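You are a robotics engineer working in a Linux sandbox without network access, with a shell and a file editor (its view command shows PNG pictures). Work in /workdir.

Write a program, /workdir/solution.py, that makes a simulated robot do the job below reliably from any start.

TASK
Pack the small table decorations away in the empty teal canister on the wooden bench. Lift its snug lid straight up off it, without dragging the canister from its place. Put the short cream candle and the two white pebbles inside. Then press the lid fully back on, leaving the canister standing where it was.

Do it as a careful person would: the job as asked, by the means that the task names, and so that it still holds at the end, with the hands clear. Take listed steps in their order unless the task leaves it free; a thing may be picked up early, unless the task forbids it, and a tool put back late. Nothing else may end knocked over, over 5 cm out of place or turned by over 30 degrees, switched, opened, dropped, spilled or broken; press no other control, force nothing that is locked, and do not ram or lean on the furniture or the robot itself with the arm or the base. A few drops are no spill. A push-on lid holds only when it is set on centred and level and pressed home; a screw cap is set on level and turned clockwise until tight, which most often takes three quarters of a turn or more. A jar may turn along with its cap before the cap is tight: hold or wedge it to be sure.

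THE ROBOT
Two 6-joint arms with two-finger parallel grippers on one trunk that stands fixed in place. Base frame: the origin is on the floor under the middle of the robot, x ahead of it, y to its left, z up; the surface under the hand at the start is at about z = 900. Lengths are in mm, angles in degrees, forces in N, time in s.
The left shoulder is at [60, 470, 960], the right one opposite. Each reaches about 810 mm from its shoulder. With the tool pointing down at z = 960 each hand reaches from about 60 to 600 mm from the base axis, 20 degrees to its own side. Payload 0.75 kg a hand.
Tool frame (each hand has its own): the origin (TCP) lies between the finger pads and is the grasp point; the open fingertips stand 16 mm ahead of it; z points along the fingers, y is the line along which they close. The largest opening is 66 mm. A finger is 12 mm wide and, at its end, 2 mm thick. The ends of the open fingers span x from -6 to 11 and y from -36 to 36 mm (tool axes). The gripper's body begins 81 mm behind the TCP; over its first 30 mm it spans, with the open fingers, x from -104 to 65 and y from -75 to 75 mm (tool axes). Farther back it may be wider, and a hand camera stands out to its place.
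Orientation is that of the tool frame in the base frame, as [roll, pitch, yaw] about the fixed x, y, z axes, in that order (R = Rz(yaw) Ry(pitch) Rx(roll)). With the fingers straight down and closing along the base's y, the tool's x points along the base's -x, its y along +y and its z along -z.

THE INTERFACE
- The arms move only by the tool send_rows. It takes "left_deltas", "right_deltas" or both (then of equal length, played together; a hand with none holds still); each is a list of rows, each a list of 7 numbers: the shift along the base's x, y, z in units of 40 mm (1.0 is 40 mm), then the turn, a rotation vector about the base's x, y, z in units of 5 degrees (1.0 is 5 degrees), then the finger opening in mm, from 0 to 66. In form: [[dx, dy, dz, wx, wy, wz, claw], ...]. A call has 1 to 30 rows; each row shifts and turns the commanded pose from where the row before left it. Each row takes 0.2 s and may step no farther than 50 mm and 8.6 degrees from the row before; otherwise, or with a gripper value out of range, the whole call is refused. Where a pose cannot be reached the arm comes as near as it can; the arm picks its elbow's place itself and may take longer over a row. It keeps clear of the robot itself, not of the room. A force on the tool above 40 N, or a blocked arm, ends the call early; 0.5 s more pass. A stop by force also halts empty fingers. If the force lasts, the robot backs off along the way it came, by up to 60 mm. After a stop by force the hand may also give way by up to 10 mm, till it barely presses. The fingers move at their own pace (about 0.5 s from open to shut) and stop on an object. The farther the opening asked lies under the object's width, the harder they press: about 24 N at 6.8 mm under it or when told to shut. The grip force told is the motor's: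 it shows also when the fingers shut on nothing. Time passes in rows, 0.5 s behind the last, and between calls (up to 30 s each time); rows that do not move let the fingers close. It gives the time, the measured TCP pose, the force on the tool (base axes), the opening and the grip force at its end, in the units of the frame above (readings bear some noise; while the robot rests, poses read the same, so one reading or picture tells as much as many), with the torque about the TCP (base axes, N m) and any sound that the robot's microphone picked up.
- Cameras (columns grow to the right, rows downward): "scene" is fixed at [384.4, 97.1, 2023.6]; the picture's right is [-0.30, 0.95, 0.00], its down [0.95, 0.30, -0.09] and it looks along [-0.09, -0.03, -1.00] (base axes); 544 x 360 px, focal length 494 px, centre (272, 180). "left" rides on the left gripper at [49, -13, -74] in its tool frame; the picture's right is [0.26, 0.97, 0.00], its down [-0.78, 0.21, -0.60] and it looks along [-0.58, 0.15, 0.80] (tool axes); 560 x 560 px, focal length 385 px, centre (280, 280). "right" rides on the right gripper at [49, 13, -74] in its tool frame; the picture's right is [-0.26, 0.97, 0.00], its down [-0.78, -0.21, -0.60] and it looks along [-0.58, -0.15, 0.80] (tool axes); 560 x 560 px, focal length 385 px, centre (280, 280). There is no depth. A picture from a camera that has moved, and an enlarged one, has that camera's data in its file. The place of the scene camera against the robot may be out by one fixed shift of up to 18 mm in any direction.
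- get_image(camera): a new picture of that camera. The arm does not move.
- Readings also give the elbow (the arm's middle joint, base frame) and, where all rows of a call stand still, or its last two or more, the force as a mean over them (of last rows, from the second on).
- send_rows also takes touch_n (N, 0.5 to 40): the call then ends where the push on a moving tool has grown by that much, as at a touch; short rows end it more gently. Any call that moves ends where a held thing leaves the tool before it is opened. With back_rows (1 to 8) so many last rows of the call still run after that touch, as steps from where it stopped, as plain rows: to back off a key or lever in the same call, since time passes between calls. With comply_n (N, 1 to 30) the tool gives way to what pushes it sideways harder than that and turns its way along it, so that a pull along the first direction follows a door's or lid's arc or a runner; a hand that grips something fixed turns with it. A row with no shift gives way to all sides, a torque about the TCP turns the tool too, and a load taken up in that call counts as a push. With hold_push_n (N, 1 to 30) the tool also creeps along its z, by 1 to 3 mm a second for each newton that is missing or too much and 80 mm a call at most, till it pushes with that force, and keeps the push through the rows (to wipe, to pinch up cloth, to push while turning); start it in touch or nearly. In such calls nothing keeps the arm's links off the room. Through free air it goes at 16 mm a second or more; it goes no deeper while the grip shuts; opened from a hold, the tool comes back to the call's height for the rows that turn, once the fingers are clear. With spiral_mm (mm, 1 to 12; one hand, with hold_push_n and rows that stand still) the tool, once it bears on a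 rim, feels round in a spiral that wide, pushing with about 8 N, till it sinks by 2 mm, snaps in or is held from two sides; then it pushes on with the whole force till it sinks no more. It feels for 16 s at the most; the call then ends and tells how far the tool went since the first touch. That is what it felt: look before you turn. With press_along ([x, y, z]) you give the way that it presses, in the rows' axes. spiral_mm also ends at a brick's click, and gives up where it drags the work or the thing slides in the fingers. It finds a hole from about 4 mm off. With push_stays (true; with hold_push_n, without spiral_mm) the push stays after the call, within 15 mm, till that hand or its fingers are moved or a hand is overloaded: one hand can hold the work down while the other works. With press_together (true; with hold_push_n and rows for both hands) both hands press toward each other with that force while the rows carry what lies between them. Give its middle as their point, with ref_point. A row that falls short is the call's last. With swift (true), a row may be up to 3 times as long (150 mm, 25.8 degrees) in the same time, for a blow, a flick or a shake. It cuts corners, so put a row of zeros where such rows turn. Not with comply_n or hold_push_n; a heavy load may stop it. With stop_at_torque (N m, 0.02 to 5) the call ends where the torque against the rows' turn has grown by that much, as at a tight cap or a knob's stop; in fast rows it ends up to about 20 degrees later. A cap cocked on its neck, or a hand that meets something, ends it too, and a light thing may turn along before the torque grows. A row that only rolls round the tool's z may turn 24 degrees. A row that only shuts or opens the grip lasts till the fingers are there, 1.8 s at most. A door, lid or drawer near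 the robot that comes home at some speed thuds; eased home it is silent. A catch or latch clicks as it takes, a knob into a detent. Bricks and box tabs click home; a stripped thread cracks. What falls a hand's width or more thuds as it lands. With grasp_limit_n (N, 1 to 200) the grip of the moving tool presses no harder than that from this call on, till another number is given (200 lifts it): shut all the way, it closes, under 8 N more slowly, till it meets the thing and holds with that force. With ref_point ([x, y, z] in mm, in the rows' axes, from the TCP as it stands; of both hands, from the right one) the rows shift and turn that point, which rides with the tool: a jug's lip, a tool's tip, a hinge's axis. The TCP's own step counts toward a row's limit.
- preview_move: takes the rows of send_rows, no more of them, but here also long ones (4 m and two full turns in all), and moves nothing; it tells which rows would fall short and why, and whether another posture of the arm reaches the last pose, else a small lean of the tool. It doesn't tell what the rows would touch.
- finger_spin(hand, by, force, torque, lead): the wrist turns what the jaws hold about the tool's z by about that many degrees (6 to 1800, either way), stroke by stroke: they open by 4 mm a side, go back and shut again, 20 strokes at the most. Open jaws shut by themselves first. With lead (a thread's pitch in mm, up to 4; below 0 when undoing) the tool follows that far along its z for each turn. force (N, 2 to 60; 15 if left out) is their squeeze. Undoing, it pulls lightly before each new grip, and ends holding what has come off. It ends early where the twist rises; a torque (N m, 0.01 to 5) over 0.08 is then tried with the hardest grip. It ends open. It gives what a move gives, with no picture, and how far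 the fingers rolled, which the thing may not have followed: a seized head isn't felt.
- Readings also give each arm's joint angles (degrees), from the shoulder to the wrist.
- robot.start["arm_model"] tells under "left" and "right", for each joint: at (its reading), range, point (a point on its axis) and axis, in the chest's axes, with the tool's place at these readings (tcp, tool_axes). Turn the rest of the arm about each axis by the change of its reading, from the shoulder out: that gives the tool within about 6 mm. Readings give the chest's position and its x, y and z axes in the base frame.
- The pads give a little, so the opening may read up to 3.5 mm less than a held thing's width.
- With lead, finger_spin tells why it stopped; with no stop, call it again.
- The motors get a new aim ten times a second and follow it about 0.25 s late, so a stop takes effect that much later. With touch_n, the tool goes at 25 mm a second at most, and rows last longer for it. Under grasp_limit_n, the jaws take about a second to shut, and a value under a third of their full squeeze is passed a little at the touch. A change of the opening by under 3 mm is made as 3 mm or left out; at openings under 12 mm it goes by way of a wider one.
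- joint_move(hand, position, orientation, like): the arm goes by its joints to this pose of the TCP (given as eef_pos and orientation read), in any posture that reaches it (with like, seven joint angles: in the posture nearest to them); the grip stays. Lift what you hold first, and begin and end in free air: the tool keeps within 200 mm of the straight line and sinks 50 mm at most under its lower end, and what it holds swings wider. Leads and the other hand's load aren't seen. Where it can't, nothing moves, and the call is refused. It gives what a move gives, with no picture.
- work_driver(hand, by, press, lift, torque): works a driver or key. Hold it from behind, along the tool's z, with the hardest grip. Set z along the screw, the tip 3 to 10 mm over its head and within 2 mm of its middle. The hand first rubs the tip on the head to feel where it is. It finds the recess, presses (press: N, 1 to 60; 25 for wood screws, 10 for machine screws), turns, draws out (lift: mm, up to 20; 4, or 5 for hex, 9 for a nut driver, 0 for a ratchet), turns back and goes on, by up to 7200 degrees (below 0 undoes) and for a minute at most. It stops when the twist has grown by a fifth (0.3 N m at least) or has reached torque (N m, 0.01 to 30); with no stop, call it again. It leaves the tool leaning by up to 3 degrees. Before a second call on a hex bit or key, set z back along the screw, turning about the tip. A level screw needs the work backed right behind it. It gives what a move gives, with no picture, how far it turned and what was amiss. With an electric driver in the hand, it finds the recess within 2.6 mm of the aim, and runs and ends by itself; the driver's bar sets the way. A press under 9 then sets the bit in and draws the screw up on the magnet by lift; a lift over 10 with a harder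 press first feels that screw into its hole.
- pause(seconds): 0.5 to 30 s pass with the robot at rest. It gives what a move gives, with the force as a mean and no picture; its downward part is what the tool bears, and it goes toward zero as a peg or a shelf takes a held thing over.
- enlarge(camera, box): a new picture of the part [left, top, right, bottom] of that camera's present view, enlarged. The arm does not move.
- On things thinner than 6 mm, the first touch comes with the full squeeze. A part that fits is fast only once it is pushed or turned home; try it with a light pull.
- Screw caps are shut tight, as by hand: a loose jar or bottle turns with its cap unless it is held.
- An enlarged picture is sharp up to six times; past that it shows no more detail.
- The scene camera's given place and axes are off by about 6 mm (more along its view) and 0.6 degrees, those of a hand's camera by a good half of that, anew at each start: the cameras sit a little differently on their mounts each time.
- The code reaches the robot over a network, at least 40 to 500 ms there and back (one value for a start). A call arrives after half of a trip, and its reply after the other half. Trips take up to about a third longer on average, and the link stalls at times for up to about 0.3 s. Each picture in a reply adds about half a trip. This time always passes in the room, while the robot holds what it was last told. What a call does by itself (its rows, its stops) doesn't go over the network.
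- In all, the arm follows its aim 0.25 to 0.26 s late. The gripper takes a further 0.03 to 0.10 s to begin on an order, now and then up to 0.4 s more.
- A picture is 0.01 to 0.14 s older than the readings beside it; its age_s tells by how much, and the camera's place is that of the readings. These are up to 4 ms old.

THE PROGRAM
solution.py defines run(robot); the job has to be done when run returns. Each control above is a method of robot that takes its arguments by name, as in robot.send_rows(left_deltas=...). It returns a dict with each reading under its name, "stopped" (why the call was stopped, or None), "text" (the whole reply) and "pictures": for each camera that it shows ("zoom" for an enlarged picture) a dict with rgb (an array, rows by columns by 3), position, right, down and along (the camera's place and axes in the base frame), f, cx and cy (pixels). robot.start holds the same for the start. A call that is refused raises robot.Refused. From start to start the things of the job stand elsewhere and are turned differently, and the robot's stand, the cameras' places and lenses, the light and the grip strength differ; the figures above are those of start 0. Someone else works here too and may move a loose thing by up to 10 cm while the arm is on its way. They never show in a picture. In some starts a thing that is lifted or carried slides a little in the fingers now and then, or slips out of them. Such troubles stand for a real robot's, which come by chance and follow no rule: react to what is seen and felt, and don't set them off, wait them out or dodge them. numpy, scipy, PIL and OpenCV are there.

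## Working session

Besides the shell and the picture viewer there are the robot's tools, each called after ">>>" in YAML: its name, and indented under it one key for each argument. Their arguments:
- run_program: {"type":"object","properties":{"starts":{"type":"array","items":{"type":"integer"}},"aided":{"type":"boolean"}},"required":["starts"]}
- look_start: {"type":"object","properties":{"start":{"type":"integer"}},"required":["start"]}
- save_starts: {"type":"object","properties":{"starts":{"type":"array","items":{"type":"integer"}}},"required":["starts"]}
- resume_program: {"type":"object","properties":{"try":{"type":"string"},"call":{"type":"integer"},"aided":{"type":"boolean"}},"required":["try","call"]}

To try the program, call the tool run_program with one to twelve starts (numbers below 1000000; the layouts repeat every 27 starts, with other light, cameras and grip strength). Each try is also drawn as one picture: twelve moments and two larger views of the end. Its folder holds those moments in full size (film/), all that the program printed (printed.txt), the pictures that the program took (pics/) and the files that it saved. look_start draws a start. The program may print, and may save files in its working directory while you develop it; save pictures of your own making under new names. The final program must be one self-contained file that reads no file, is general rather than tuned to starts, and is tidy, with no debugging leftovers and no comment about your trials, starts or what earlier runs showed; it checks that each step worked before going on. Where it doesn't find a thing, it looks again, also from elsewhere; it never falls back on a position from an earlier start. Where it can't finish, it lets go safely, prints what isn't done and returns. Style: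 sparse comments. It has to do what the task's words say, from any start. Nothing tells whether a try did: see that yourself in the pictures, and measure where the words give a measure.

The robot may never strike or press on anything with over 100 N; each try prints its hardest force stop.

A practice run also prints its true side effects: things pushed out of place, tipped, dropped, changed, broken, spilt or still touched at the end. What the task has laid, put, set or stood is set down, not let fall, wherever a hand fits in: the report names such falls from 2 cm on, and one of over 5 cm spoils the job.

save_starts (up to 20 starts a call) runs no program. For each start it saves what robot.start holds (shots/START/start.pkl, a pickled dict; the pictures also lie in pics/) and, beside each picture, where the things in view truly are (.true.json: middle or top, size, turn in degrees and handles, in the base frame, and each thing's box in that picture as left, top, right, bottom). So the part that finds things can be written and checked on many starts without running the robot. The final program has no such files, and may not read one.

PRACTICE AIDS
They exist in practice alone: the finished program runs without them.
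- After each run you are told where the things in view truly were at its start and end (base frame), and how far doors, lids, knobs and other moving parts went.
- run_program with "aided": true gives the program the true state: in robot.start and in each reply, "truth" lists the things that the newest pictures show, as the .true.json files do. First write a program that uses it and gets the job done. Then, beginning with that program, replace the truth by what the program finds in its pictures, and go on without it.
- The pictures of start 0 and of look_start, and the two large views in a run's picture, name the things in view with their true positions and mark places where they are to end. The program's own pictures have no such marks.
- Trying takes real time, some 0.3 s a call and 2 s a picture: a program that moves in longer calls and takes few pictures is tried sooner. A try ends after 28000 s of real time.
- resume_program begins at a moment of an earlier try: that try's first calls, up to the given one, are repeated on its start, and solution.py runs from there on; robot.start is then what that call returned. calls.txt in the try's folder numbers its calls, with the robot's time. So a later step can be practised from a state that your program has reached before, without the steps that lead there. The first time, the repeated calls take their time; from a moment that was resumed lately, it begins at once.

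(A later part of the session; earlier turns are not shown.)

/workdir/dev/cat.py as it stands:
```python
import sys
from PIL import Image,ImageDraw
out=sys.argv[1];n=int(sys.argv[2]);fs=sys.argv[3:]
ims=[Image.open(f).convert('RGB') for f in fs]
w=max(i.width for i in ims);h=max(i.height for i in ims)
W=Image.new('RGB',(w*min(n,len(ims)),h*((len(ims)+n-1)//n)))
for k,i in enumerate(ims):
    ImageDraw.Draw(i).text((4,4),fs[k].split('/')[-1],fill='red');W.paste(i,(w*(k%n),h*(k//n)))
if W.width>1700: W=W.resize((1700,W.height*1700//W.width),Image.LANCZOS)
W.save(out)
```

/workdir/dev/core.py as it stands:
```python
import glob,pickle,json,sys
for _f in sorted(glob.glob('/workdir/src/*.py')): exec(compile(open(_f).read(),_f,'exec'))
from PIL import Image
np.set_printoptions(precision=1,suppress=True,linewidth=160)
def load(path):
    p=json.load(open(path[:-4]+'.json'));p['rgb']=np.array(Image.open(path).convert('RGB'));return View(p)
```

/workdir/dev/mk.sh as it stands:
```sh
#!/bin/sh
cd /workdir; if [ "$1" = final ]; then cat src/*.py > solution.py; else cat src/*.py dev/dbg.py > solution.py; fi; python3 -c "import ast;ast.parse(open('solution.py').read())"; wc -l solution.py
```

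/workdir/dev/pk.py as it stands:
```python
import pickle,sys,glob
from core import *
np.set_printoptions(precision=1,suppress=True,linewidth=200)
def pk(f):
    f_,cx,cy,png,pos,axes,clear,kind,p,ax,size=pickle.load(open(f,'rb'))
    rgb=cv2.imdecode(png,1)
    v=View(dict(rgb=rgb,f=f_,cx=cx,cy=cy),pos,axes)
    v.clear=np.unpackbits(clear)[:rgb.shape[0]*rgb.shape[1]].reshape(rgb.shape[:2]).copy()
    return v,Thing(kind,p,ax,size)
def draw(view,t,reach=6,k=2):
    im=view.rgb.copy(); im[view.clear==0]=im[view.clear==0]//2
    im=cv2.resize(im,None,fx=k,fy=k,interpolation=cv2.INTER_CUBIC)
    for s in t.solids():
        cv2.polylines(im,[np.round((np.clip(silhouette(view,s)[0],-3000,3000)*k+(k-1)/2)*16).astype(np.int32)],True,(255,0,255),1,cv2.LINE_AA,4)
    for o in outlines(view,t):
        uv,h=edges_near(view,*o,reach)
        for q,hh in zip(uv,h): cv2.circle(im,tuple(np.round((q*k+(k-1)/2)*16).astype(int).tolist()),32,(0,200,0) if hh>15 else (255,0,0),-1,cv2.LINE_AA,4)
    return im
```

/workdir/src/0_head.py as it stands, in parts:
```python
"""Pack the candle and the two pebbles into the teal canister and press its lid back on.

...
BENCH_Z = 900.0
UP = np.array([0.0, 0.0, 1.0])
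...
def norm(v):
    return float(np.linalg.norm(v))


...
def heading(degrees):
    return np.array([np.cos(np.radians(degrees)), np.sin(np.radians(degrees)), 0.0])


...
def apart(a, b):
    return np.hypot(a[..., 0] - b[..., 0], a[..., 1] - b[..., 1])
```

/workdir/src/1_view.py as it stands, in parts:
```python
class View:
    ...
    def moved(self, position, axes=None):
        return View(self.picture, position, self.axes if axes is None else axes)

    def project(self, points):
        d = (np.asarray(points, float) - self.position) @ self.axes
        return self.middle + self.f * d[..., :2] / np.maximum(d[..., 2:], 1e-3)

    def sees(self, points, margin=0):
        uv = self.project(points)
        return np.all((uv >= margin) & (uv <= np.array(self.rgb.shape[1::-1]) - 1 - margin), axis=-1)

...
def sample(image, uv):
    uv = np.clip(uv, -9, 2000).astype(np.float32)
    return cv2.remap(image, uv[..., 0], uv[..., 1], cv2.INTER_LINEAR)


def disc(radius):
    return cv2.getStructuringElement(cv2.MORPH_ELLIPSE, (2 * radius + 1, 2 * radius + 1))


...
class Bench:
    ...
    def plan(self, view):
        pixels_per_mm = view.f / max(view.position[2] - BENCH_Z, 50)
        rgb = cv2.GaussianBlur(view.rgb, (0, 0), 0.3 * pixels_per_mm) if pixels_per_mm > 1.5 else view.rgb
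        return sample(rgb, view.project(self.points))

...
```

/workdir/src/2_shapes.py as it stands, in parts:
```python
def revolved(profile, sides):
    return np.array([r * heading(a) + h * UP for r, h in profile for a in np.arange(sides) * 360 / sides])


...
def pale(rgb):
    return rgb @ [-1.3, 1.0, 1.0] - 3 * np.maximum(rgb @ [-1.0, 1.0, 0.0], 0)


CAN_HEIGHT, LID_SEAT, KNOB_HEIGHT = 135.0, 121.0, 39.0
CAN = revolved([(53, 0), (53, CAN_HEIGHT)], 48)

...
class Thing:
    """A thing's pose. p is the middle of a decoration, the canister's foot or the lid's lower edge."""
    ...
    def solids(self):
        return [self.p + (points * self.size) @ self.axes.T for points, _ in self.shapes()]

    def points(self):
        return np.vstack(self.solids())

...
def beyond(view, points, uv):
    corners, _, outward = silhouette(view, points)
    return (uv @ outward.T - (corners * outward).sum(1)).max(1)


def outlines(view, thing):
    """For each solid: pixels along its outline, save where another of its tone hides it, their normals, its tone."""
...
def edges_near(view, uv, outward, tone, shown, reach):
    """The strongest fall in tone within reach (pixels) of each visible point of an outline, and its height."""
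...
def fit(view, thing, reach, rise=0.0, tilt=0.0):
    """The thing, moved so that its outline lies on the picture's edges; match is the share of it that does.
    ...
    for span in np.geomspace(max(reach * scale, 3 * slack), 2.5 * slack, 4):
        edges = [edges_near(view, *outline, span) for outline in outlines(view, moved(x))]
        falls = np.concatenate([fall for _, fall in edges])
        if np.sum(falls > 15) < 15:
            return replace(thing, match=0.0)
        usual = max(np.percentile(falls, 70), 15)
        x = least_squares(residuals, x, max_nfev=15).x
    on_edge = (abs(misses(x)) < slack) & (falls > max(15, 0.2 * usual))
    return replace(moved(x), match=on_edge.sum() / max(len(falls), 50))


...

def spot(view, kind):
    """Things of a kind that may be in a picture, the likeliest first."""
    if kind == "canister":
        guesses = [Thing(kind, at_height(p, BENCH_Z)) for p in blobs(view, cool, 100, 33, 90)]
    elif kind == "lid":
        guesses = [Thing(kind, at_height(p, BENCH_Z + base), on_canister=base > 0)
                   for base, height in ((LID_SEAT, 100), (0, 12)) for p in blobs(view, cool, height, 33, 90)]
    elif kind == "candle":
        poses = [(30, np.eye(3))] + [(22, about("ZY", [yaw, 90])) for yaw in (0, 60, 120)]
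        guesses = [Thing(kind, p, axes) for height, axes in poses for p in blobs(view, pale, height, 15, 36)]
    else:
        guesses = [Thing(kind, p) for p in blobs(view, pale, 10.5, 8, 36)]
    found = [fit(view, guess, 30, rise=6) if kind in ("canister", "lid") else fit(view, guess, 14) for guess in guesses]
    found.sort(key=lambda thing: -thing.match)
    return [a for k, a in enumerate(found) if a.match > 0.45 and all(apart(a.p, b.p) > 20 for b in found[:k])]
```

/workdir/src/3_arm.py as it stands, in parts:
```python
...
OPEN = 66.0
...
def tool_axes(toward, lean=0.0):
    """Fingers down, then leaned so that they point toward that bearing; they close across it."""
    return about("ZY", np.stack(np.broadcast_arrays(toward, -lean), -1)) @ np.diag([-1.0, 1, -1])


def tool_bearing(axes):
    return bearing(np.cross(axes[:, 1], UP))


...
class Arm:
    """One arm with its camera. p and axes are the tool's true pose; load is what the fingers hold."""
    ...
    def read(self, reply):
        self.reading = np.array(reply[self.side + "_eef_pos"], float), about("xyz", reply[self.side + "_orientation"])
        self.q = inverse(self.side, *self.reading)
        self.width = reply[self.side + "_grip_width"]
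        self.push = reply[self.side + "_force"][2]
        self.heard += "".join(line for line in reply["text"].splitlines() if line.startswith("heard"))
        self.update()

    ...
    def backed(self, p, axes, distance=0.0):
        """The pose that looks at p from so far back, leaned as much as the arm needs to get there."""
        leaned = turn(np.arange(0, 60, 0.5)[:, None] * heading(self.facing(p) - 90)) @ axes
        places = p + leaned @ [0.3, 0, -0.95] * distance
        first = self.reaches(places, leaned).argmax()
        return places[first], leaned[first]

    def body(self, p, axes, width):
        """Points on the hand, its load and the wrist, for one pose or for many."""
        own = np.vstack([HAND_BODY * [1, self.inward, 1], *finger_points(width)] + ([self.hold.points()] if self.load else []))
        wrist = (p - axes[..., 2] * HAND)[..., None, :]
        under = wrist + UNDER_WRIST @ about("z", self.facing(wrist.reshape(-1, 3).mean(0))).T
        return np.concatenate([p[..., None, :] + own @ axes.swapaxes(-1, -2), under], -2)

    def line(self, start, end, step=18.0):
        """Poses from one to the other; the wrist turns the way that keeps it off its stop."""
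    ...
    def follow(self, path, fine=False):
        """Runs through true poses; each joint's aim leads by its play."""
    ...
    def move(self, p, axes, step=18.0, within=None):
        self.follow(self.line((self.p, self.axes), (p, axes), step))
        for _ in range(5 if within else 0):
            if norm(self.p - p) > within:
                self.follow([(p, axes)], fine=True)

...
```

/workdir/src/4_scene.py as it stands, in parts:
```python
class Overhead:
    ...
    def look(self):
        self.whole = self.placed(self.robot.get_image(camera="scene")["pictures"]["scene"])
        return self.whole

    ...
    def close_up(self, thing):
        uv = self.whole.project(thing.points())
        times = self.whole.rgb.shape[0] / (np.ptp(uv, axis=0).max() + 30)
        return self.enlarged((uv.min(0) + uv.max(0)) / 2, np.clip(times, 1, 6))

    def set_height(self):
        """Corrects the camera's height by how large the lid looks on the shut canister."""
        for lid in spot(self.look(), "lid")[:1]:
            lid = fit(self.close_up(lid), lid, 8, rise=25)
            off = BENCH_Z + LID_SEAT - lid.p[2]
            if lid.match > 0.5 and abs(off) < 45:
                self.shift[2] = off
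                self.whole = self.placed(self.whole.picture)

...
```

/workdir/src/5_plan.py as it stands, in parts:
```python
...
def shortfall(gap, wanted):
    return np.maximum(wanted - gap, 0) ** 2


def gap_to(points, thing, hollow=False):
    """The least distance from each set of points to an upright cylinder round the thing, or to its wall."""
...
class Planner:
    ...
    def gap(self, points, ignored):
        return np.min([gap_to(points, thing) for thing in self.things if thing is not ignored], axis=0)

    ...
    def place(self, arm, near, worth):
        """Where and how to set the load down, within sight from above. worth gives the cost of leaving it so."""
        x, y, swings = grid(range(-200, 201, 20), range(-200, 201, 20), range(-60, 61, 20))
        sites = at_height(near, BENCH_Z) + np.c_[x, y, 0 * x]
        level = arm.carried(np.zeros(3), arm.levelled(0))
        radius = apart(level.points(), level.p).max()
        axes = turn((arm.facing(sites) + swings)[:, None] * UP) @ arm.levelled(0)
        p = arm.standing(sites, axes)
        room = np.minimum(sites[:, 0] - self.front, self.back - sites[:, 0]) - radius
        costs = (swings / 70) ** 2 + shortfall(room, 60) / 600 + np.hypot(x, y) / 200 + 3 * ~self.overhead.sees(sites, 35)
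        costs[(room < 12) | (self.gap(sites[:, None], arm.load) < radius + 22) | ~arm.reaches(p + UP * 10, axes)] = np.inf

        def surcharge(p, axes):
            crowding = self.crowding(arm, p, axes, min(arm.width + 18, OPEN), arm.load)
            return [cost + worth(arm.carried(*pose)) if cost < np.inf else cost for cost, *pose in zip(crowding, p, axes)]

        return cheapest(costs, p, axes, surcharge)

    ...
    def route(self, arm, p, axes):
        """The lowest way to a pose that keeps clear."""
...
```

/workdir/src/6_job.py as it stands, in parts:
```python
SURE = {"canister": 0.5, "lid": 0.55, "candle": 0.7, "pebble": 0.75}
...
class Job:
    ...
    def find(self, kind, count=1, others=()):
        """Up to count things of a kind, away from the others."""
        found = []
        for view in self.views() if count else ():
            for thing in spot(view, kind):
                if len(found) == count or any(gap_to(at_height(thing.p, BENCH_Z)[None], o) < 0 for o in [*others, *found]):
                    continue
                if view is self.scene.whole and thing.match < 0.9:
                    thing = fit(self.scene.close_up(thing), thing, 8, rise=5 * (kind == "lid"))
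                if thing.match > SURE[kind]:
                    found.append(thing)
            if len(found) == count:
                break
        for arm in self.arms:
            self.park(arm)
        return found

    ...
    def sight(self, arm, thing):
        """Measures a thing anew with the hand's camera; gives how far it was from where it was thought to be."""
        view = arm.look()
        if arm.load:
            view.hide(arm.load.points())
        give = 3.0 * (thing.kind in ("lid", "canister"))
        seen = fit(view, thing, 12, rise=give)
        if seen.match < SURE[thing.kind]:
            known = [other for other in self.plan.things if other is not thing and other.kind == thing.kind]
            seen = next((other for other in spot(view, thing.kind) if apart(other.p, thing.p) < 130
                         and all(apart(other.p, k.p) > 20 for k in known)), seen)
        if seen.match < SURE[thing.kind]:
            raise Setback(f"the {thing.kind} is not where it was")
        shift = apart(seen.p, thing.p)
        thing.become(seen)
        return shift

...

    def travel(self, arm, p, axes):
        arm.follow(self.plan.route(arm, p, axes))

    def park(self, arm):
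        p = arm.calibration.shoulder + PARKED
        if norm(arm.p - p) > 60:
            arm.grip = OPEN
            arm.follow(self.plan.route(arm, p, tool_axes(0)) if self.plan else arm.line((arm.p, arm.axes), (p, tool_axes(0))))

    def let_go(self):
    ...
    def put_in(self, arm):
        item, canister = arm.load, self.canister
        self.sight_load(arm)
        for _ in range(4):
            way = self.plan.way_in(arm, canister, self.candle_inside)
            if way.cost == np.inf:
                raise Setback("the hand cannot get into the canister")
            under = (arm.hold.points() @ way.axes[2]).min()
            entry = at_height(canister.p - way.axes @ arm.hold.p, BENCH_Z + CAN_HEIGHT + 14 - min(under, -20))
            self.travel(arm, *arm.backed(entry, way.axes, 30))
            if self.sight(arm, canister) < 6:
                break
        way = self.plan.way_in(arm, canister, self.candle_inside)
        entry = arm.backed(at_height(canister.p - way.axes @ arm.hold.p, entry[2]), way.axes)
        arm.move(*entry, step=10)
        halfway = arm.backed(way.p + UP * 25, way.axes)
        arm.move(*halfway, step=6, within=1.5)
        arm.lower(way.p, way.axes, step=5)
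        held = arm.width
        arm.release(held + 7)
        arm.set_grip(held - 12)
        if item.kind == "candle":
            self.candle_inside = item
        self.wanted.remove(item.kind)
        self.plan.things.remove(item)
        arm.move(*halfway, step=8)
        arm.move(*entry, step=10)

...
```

View /workdir/dev/v.png

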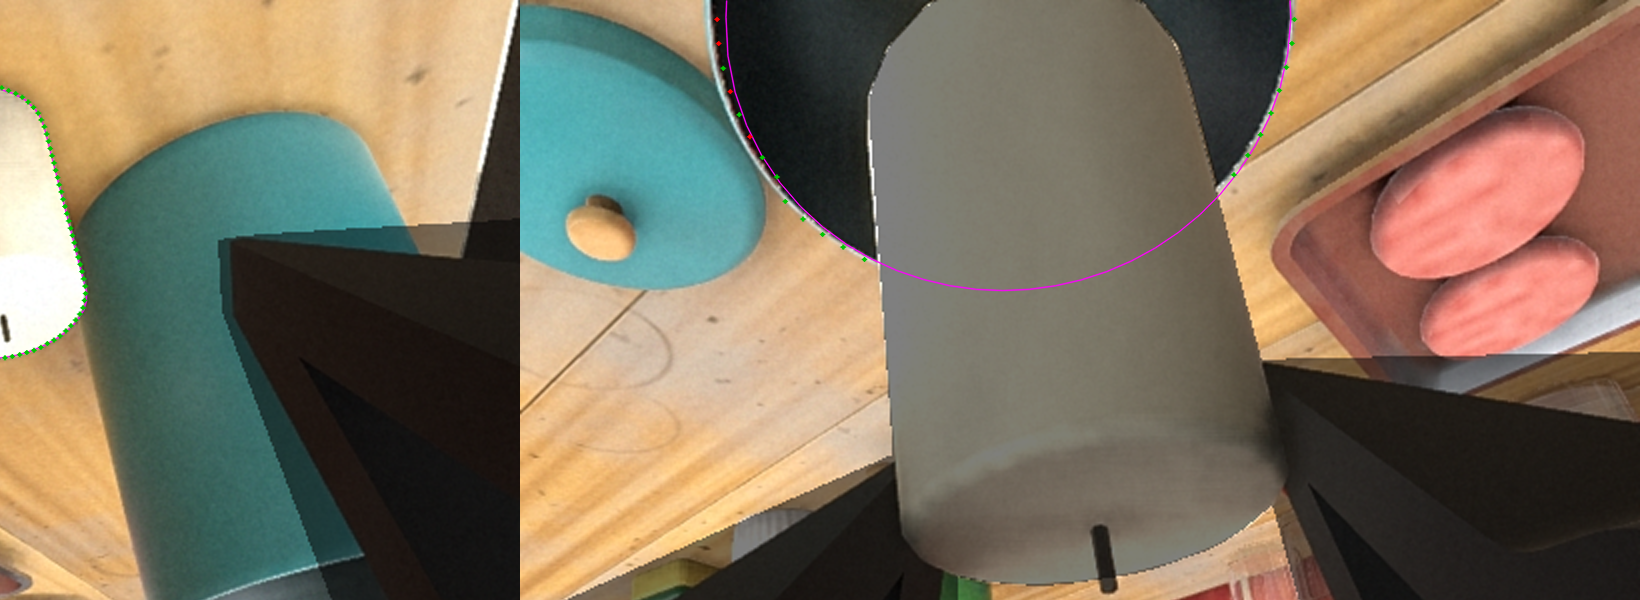

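```bash
cd /workdir/dev; ls ../runs/013_start15/*.pkl ../runs/012*/*.pkl 2>/dev/null; python3 - <<'E'
from pk import *
v,t=pk('../runs/014_start15/fit009.pkl')
s=fit(v,t,12)
a=draw(v,s,k=4)[300:1000,900:1500]
p=v.rgb.astype(np.float32)
def g(x,lo,hi): return cv2.resize(np.dstack([np.clip((x-lo)/(hi-lo)*255,0,255).astype(np.uint8)]*3),None,fx=4,fy=4,interpolation=cv2.INTER_CUBIC)[300:1000,900:1500]
cv2.imwrite('v.png',np.hstack([a,g(pale(p),-50,200),g(p[...,2]/p[...,0],0.3,1)])[...,::-1])
for r in (110,130,160,190): print(r,v.rgb[r,240:280:3].tolist())
E
```

```text
../runs/013_start15/fit001.pkl
../runs/013_start15/fit002.pkl
../runs/013_start15/fit003.pkl
../runs/013_start15/fit004.pkl
../runs/013_start15/fit005.pkl
../runs/013_start15/fit006.pkl
../runs/013_start15/fit007.pkl
110 [[176, 140, 110], [170, 138, 107], [156, 124, 95], [135, 103, 77], [123, 96, 71], [127, 101, 79], [131, 107, 83], [145, 119, 96], [153, 132, 104], [161, 140, 114], [171, 152, 125], [173, 154, 126], [181, 165, 136], [186, 169, 141]]
130 [[160, 125, 92], [143, 113, 83], [132, 97, 70], [161, 123, 92], [156, 120, 88], [165, 132, 98], [169, 140, 109], [172, 146, 116], [175, 152, 120], [185, 161, 133], [189, 169, 140], [188, 170, 141], [195, 175, 147], [202, 181, 154]]
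160 [[180, 137, 91], [174, 132, 89], [175, 134, 95], [171, 133, 94], [181, 139, 101], [186, 142, 106], [186, 148, 110], [191, 156, 121], [195, 160, 127], [195, 168, 135], [201, 175, 142], [210, 185, 156], [227, 199, 168], [226, 204, 173]]
190 [[190, 140, 80], [201, 151, 93], [206, 157, 97], [208, 159, 95], [213, 161, 98], [212, 162, 101], [204, 158, 114], [198, 159, 119], [198, 162, 124], [201, 169, 131], [216, 190, 156], [243, 223, 194], [255, 253, 233], [255, 255, 248]]
```

View /workdir/dev/v.png

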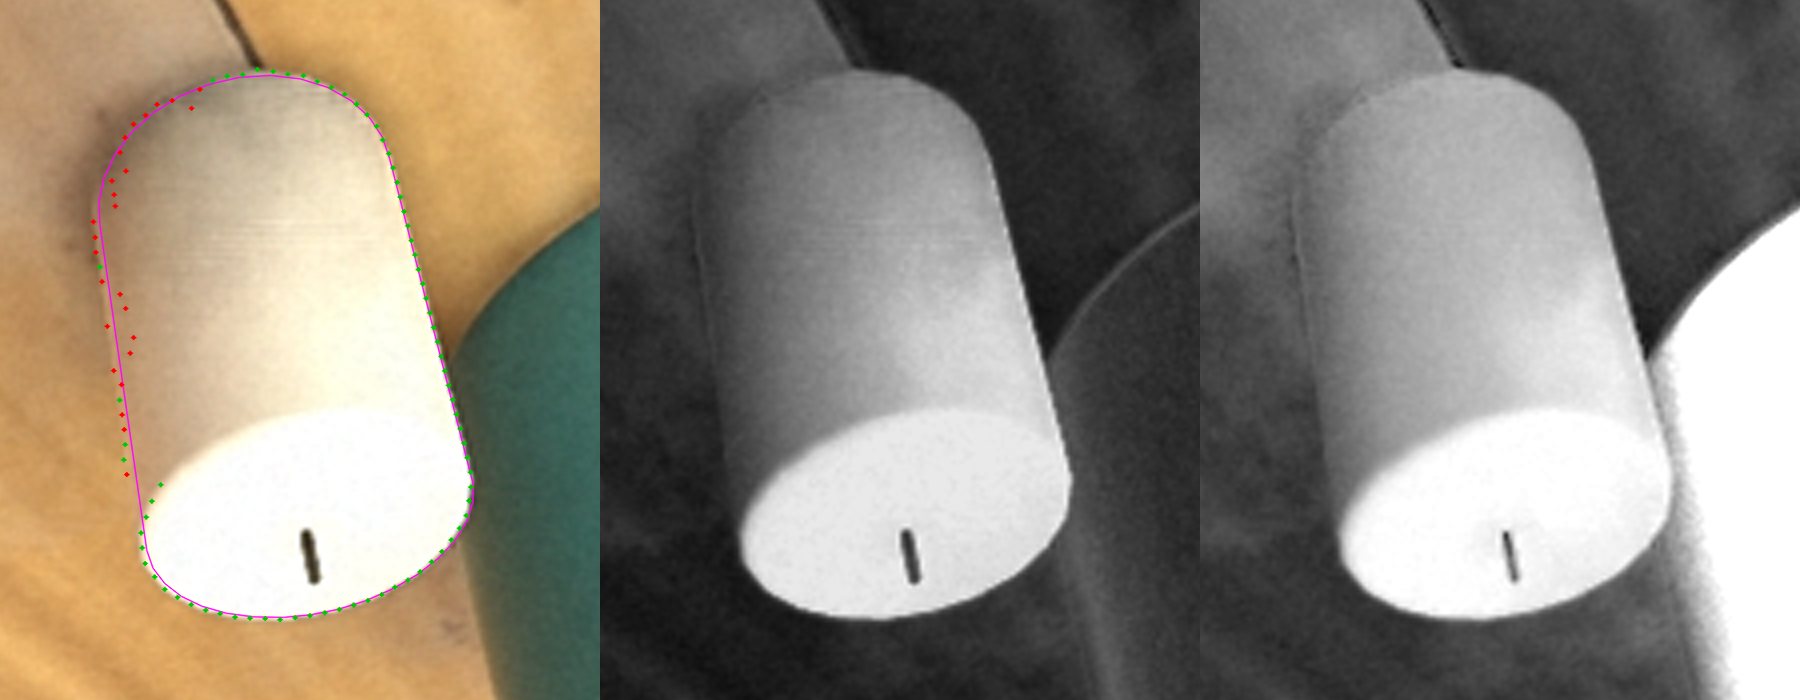

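```bash
cd /workdir/dev; cat > a11.py <<'E'
from pk import *
import sys
for f in sys.argv[1:]:
    v,t=pk(f)
    if t.kind not in('canister','lid'): continue
    if t.kind=='canister': t.p[2]=900
    else: t.p[2]=1021 if t.p[2]>1000 else t.p[2]
    t.on_canister=t.kind=='lid' and t.p[2]>1000
    s=fit(v,t,12,rise=3)
    E=[edges_near(v,*o,4) for o in outlines(v,s)]
    def res(x):
        u=replace(t,p=np.r_[x[:2],t.p[2]],size=np.array([x[2],x[2],x[3]]))
        return np.concatenate([beyond(v,so,uv[h>15]) for so,(uv,h) in zip(u.solids(),E)]+[(x[2:]-1)*10])
    r=least_squares(res,np.r_[s.p[:2],1,1],loss='cauchy',f_scale=0.7)
    R,H=(53,135) if t.kind=='canister' else (56,39)
    print(f[-26:],t.kind,'cam',v.position-t.p,'free z',s.p,'%.2f'%s.match,'| fixed z: xy',r.x[:2],'R %.2f H %.1f'%(r.x[2]*R,r.x[3]*H),'med %.2f'%np.median(abs(r.fun)))
E
python3 a11.py ../runs/013_start15/fit*.pkl ../runs/014_start15/fit00[1-7].pkl; python3 cat.py v.png 4 ../runs/013_start15/fit00*.jpg
```

```text
Traceback (most recent call last):
  File "/workdir/dev/a11.py", line 9, in <module>
    s=fit(v,t,12,rise=3)
  File "/workdir/src/2_shapes.py", line 126, in fit
    scale = view.f / norm(thing.solids()[-1].mean(0) - view.position)
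                          ~~~~~~~~~~~~^^
  File "/workdir/src/2_shapes.py", line 47, in solids
    return [self.p + (points * self.size) @ self.axes.T for points, _ in self.shapes()]
                                                                         ~~~~~~~~~~~^^
  File "/workdir/src/2_shapes.py", line 44, in shapes
    return [(CAN - UP * LID_SEAT, cool)] * self.on_canister + SHAPES[self.kind]
           ~~~~~~~~~~~~~~~~~~~~~~~~~~~~~~^~~~~~~~~~~~~~~~~~
TypeError: can't multiply sequence by non-int of type 'numpy.bool'
```

View /workdir/dev/v.png

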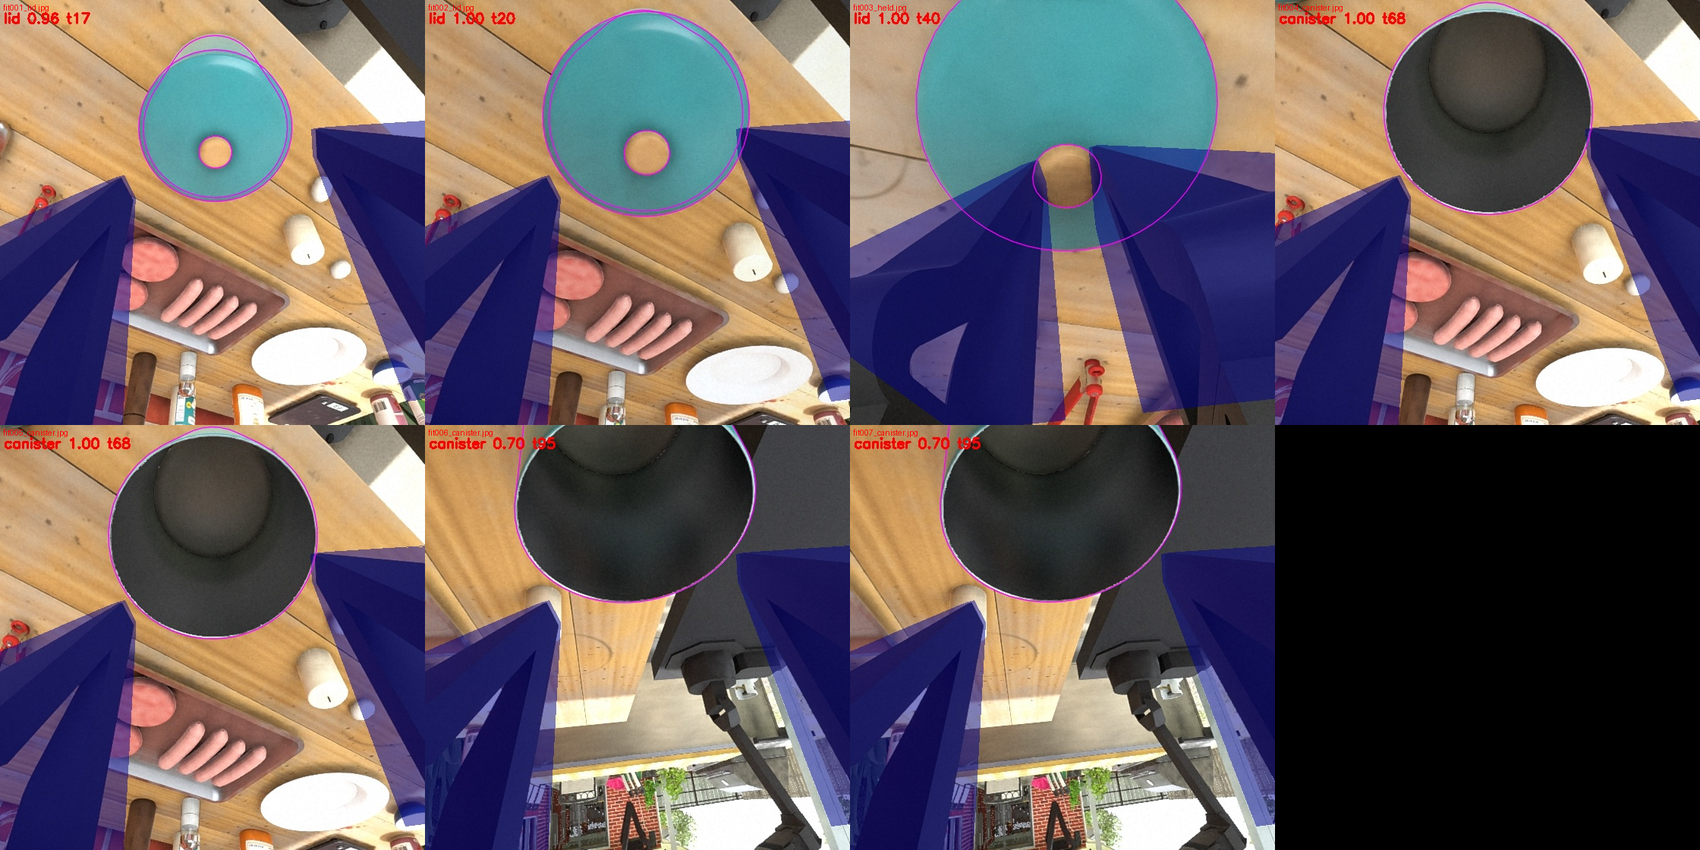

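```bash
cd /workdir/dev; sed -i "s/t.on_canister=t.kind=='lid' and t.p\[2\]>1000/t.on_canister=bool(t.kind=='lid' and t.p[2]>1000)/" a11.py; python3 a11.py ../runs/013_start15/fit*.pkl ../runs/014_start15/fit00[1-7].pkl; head -5 ../runs/013_start15/printed.txt | cut -c1-200
```

```text
uns/013_start15/fit001.pkl lid cam [-66.7 -52.5 222.9] free z [ 343.4 -126.7 1022.3] 0.98 | fixed z: xy [ 343.3 -126.9] R 56.12 H 41.4 med 0.27
uns/013_start15/fit002.pkl lid cam [-46.6 -40.2 173.5] free z [ 343.1 -126.8 1023.3] 1.00 | fixed z: xy [ 343.6 -126.4] R 56.56 H 40.5 med 0.24
uns/013_start15/fit003.pkl lid cam [-46.8 -13.8 121.5] free z [ 346.1 -318.1  924.9] 1.00 | fixed z: xy [ 346.1 -318.1] R 55.94 H 39.3 med 0.30
uns/013_start15/fit004.pkl canister cam [-45.9 -33.8 285.5] free z [ 342.1 -128.2  904. ] 1.00 | fixed z: xy [ 341.8 -128.4] R 52.72 H 139.8 med 0.22
uns/013_start15/fit005.pkl canister cam [-45.8 -33.6 285.7] free z [ 342.1 -128.3  904. ] 1.00 | fixed z: xy [ 342.4 -128.1] R 53.40 H 137.9 med 0.27
uns/013_start15/fit006.pkl canister cam [ 25.9 -92.1 245.7] free z [ 343.5 -128.3  903.4] 0.70 | fixed z: xy [ 343.1 -127.2] R 53.66 H 137.2 med 0.30
uns/013_start15/fit007.pkl canister cam [ 26.2 -92.  245.6] free z [ 343.3 -128.4  903.1] 0.70 | fixed z: xy [ 343.  -127.3] R 53.59 H 136.9 med 0.23
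uns/014_start15/fit001.pkl lid cam [-66.  -50.7 222.9] free z [ 343.5 -126.7 1022.5] 0.91 | fixed z: xy [ 343.4 -126.8] R 56.15 H 41.4 med 0.29
uns/014_start15/fit002.pkl lid cam [-45.5 -39.  167.1] free z [ 343.2 -126.7 1022.7] 1.00 | fixed z: xy [ 343.5 -126.4] R 56.40 H 40.2 med 0.27
uns/014_start15/fit003.pkl lid cam [-45.2 -13.1 120. ] free z [ 346.1 -317.3  926.4] 1.00 | fixed z: xy [ 346.1 -317.3] R 56.00 H 39.1 med 0.27
uns/014_start15/fit007.pkl canister cam [-89.3  55.7 273.5] free z [ 340.4 -126.8  904. ] 0.36 | fixed z: xy [ 341.8 -127.7] R 53.78 H 137.0 med 0.14
   0.0 set_height [ 0.   0.  -0.2]
   0.0 survey canister [ 345.5 -127.   900. ] m0.00 | lid [ 345.5 -127.  1016.6] m0.99 | candle [422.2  91.6 930. ] m1.00 | pebble [354.5  62.3 910.5] m1.00 yaw38 sz[37.1 25.2] | pebble [438.5 207.4 9
  16.9   sight#1 right lid [ 343.4 -126.7 1022.3] m0.96 d [-2.1  0.3  5.7] reg[-10.7   5.2  -2.1]
  20.4   sight#2 right lid [ 343.1 -126.8 1023.3] m1.00 d [-0.3 -0.   1. ] reg[-0.1  0.2 -1. ]
  31.5    lower to [ 344.8 -124.7 1072.9] off [ 0.  -0.8  0.4] 1097.2/11 1089.0/10 1083.2/11 1078.2/11 1073.3/9
```

```bash
cd /workdir/dev; cat > a12.py <<'E'
from pk import *
v,t=pk('../runs/014_start15/fit007.pkl')
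st=pickle.load(open('../shots/15/start.pkl','rb'))
class R: start=st
arm=Arm(R,'right'); print(arm.camera_place)
can=Thing('canister',np.array([0,0,900.]))
clear=cv2.erode(v.clear,disc(6),borderValue=0)
res=[]
for x,y,z in product(range(-60,100,15),range(-90,91,15),range(-200,-59,20)):
    r=[];g=[]
    for lean in (0,12,24,36):
        a=tool_axes(0,lean); p=can.p+UP*135+a@[x,y,z]
        w=v.moved(p+a@arm.camera_place,a@arm.camera_axes)
        uv=next(outlines(w,can))[0]
        r.append(sample(clear,uv[None]).mean())
        cand=Thing('candle',p-UP*33)
        g.append(gap_to(cand.points(),can))
    res.append((min(r),np.mean(r),x,y,z,np.array(r)*100,min(g)))
res=[r for r in res if r[-1]>15]
res.sort(key=lambda r:-r[0])
for r in res[:8]: print(r)
print()
for lim in (120,140,160):
  for r in [r for r in res if norm(r[2:5])<lim][:4]: print(r)
  print()
E
python3 a12.py
```

```text
[ 48.5  11.6 -72.9]
(np.float64(0.4), np.float64(0.43999999999999995), 30, 90, -180, array([44., 48., 44., 40.]), np.float64(105.55537942453046))
(np.float64(0.39), np.float64(0.4525), 15, 90, -140, array([48., 53., 41., 39.]), np.float64(69.23021829808646))
(np.float64(0.39), np.float64(0.4425), 30, 90, -200, array([44., 50., 44., 39.]), np.float64(123.42569852636643))
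(np.float64(0.39), np.float64(0.42499999999999993), 30, 90, -160, array([42., 47., 42., 39.]), np.float64(88.40094027130272))
(np.float64(0.39), np.float64(0.42), 60, 75, -60, array([41., 39., 42., 46.]), np.float64(21.151499406484355))
(np.float64(0.39), np.float64(0.4125), 60, 90, -80, array([39., 39., 42., 45.]), np.float64(37.269562146829514))
(np.float64(0.38), np.float64(0.46499999999999997), 15, 90, -160, array([49., 55., 44., 38.]), np.float64(86.32904595238308))
(np.float64(0.38), np.float64(0.425), 45, 90, -200, array([38., 42., 48., 42.]), np.float64(126.1868562897795))

(np.float64(0.39), np.float64(0.42), 60, 75, -60, array([41., 39., 42., 46.]), np.float64(21.151499406484355))
(np.float64(0.37), np.float64(0.38250000000000006), 60, 60, -80, array([37., 39., 40., 37.]), np.float64(19.648866090493474))
(np.float64(0.35), np.float64(0.3875), 75, 60, -60, array([35., 37., 40., 43.]), np.float64(21.151499406484355))
(np.float64(0.35), np.float64(0.3775), 90, -15, -60, array([35., 37., 38., 41.]), np.float64(16.255546182761144))

(np.float64(0.39), np.float64(0.42), 60, 75, -60, array([41., 39., 42., 46.]), np.float64(21.151499406484355))
(np.float64(0.39), np.float64(0.4125), 60, 90, -80, array([39., 39., 42., 45.]), np.float64(37.269562146829514))
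(np.float64(0.38), np.float64(0.40499999999999997), 60, 75, -80, array([38., 39., 41., 44.]), np.float64(27.136431731944935))
(np.float64(0.37), np.float64(0.38250000000000006), 60, 60, -80, array([37., 39., 40., 37.]), np.float64(19.648866090493474))

(np.float64(0.39), np.float64(0.42), 60, 75, -60, array([41., 39., 42., 46.]), np.float64(21.151499406484355))
(np.float64(0.39), np.float64(0.4125), 60, 90, -80, array([39., 39., 42., 45.]), np.float64(37.269562146829514))
(np.float64(0.38), np.float64(0.40499999999999997), 60, 75, -80, array([38., 39., 41., 44.]), np.float64(27.136431731944935))
(np.float64(0.37), np.float64(0.43500000000000005), 15, 90, -120, array([47., 52., 38., 37.]), np.float64(53.275587452897334))
```

```bash
cd /workdir; python3 - <<'E'
import re
def sub(f,a,b,n=1):
    s=open(f).read(); assert s.count(a)>=1,(f,a); open(f,'w').write(s.replace(a,b) if n==0 else s.replace(a,b,n))
f='src/2_shapes.py'
sub(f,'CAN = revolved([(53, 0), (53, CAN_HEIGHT)], 48)','CAN = revolved([(53.2, 0), (53.6, CAN_HEIGHT)], 48)')
sub(f,'max(len(falls), 50))','max(len(falls), 30 if thing.kind == "canister" else 50))')
sub(f,'def spot(view, kind):','def spot(view, kind, rise=0.0):')
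sub(f,'''    found = [fit(view, guess, 30, rise=6) if kind in ("canister", "lid") else fit(view, guess, 14) for guess in guesses]
    found.sort(key=lambda thing: -thing.match)
''','''    reach = 30 if kind in ("canister", "lid") else 14
    found = sorted((fit(view, guess, reach, rise) for guess in guesses), key=lambda thing: -thing.match)
''')
sub('src/4_scene.py','spot(self.look(), "lid")[:1]','spot(self.look(), "lid", rise=6)[:1]')
f='src/5_plan.py'
sub(f,'''        costs = (swings / 70) ** 2 + shortfall(room, 60) / 600 + np.hypot(x, y) / 200 + 3 * ~self.overhead.sees(sites, 35)
''','''        hidden = ~self.overhead.sees(sites, 35)
        hidden |= beyond(self.overhead, self.things[0].points(), self.overhead.project(sites)) < radius / 2
        costs = (swings / 70) ** 2 + shortfall(room, 60) / 600 + np.hypot(x, y) / 200 + 3 * hidden
''')
f='src/6_job.py'
sub(f,'''                    thing = fit(self.scene.close_up(thing), thing, 8, rise=5 * (kind == "lid"))''','''                    thing = fit(self.scene.close_up(thing), thing, 8)''')
sub(f,'''        give = 3.0 * (thing.kind in ("lid", "canister"))
        seen = fit(view, thing, 12, rise=give)
        if seen.match < SURE[thing.kind]:
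            known = [other for other in self.plan.things if other is not thing and other.kind == thing.kind]
            seen = next((other for other in spot(view, thing.kind) if apart(other.p, thing.p) < 130
                         and all(apart(other.p, k.p) > 20 for k in known)), seen)
        if seen.match < SURE[thing.kind]:
''','''        rise = 2.5 * (thing.kind in ("lid", "canister"))
        seen = fit(view, thing, 12, rise)
        if seen.match < 0.8:
            known = [other for other in self.plan.things if other is not thing and other.kind == thing.kind]
            for other in spot(view, thing.kind, rise):
                near = apart(other.p, thing.p) < 130 and all(apart(other.p, k.p) > 20 for k in known)
                if near and other.match > seen.match + 0.1:
                    seen = other
        if seen.match < 0.5:
''')
sub(f,'''    def travel(self, arm, p, axes):
        arm.follow(self.plan.route(arm, p, axes))
''','''    def travel(self, arm, p, axes):
        while self.plan.gap(arm.body(arm.p, arm.axes, arm.width), arm.load) < 1 and arm.p[2] < BENCH_Z + 220:
            arm.move(*arm.backed(arm.p + UP * 20, arm.axes), step=7)
        arm.follow(self.plan.route(arm, p, axes))
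''')
sub(f,'''            self.travel(arm, *arm.backed(entry, way.axes, 30))
''','''            self.travel(arm, *arm.backed(entry - 60 * heading(tool_bearing(way.axes)), way.axes))
''')
sub(f,'''        if norm(arm.p - p) > 60:
            arm.grip = OPEN
            arm.follow(self.plan.route(arm, p, tool_axes(0)) if self.plan else arm.line((arm.p, arm.axes), (p, tool_axes(0))))
''','''        if norm(arm.p - p) > 60 and self.plan:
            self.travel(arm, p, tool_axes(0))
        elif norm(arm.p - p) > 60:
            arm.move(p, tool_axes(0))
''')
E
dev/mk.sh
```

```text
1206 solution.py
```

>>> run_program:
  starts: [15]
  aided: true

```text
start 15: the program ran to its end; ended at 452 s after 277 calls; force stops 0; side effects: none; picture: runs/015_start15/film.png
truly, at the start (base frame, mm): canister middle [338.0, -116.0, 967.0], turned -165.0 degrees; candle middle [417.0, 99.0, 934.0], turned -123.0 degrees; pebble middle [351.0, 71.0, 910.0], turned 40.0 degrees; pebble middle [435.0, 214.0, 911.0], turned -167.0 degrees; lid middle [338.0, -116.0, 1043.0], turned -165.0 degrees; ramekin middle [590.0, -550.0, 923.0], turned -90.0 degrees; dip dish middle [580.0, 570.0, 915.0], turned -90.0 degrees; fifth drink can ring pull middle [595.0, 702.0, 1014.0], turned to -0.0 degrees (shut 0.0, open 100.0); drink can middle [590.0, 700.0, 958.0], turned -70.0 degrees; sponge middle [590.0, -680.0, 916.0]; dinner plate middle [650.0, 370.0, 912.0], turned -90.0 degrees
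truly, at the end (base frame, mm): canister middle [338.0, -117.0, 967.0], turned -165.0 degrees; pebble middle [350.0, -95.0, 920.0], turned -149.0 degrees; lid middle [338.0, -117.0, 1043.0], turned 176.0 degrees; dip dish middle [580.0, 570.0, 915.0], turned -90.0 degrees; ramekin middle [590.0, -550.0, 923.0], turned -90.0 degrees; drink can middle [590.0, 700.0, 958.0], turned -70.0 degrees; sponge middle [590.0, -680.0, 916.0]
truly, parts that move: fifth drink can ring pull turns from 0 (shut) to 100 (open) degrees: -0 at the start, -0 to -0 on the way, -0 at the end
reg[ 0.1 -0.  -0.1]
 303.5    lower to [ 347.3 -314.5  950.3] off [ 0.5 -0.2 -0.7] 972.3/7 966.7/6 960.5/7 955.5/8 949.6/8
 305.3 set_grip 0 -> 19.3 z949.0
 307.6 pick right lid w19.3 c0.0 p[ 347.8 -315.   977. ] swing10 lean0
 312.4   held#20 lid [ 345.2 -126.1 1055.2] m1.00 dhold [-0.3 -0.3  0.8] tilt [-0.   0.2 -0. ]  reg[ 0.2  0.2 -0.2]
 326.4    lower to [ 344.8 -125.3 1078.5] off [ 0.6  0.1 -4.7] 1091.3/9 1088.5/10 1086.4/9 1084.3/10 1080.7/9 1073.8/8
 339.7 set_grip 66 -> 66.0 z1076.3
Trying again: the lid did not snap on.
 346.4 survey canister [ 345.2 -127.2  900. ] m0.00 | lid [ 345.2 -127.2 1021. ] m0.96
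 351.9   sight#21 right lid [ 344.2 -128.1 1023.3] m0.85 d [-1.  -0.9  2.3] reg[-0.   0.1  0.2]
 354.7   sight#22 right lid [ 344.1 -127.5 1025.4] m1.00 d [-0.1  0.5  2.1] reg[ 0.   0.1 -0.1]
 365.5    lower to [ 345.8 -125.5 1075. ] off [ 0.  -0.8  0.1] 1097.0/12 1092.1/10 1086.5/11 1080.3/10 1075.1/10
 367.1 set_grip 0 -> 19.3 z1075.2
 369.4 pick right lid w19.3 c0.0 p[ 344.4 -127.3 1104.1] swing-0 lean0
 369.4 place c0.5 p[ 346.9 -316.3  949.9] swing0 lean0
 374.3   held#23 lid [ 344.9 -318.8  926.7] m1.00 dhold [-0.3 -0.2  1.6] tilt [-0.3  0.4  0. ]  reg[-0.1 -0.   0. ]
 385.6    lower to [ 346.1 -316.2  950. ] off [0.6 0.1 1.7] 974.1/6 970.4/8 967.1/6 963.8/6 960.3/6 955.3/6 952.2/1 951.4/16 951.5/4 951.7/13
 388.2 set_grip 37 -> 37.5 z951.7
 393.5 survey canister [ 344.5 -128.   900. ] m0.98 | lid [ 346.  -316.7  900. ] m1.00
 399.5   sight#24 right canister [ 343.3 -128.7  902.7] m1.00 d [-1.2 -0.7  2.7] reg[0.  0.  0.1]
 401.8   sight#25 right canister [ 343.6 -128.2  903. ] m1.00 d [0.3 0.5 0.3] reg[ 0.  0. -0.]
 406.1   sight#26 right lid [ 345.6 -315.7  899.4] m1.00 d [-0.4  1.  -0.6] reg[-0.1 -0.2  0.1]
 408.8   sight#27 right lid [ 345.6 -316.7  900.4] m1.00 d [ 0.  -1.1  0.9] reg[-0.  0.  0.]
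 418.8    lower to [ 347.7 -315.1  950. ] off [-0.9  0.1 -2.6] 972.2/7 964.0/7 959.2/6 952.8/7 947.3/7
 420.4 set_grip 0 -> 18.4 z945.7
 422.6 pick right lid w18.4 c0.0 p[ 345.6 -317.1  972. ] swing10 lean-0
 427.7   held#28 lid [ 345.  -128.2 1057. ] m1.00 dhold [ 0.4 -0.6 -0.4] tilt [0.3 0.1 0. ]  reg[ 0.1  0.1 -0.1]
 437.4    lower to [ 344.5 -126.8 1073.9] off [ 0.  -0.2 -4. ] 1087.1/10 1085.3/9 1081.0/10 1075.5/-2 1075.5/-4 1069.9/8
 441.5    >> ['heard: snap']  p [ 343.6 -128.6 1068. ] w 18.4
 444.1 set_grip 66 -> 66.0 z1069.0
 446.1   sight#29 right lid [ 343.6 -127.8 1021.9] m0.93 d [ 0.5  1.5 -1.3] reg[-0. -0.  0.]
END t 451.9 cpu 42
```

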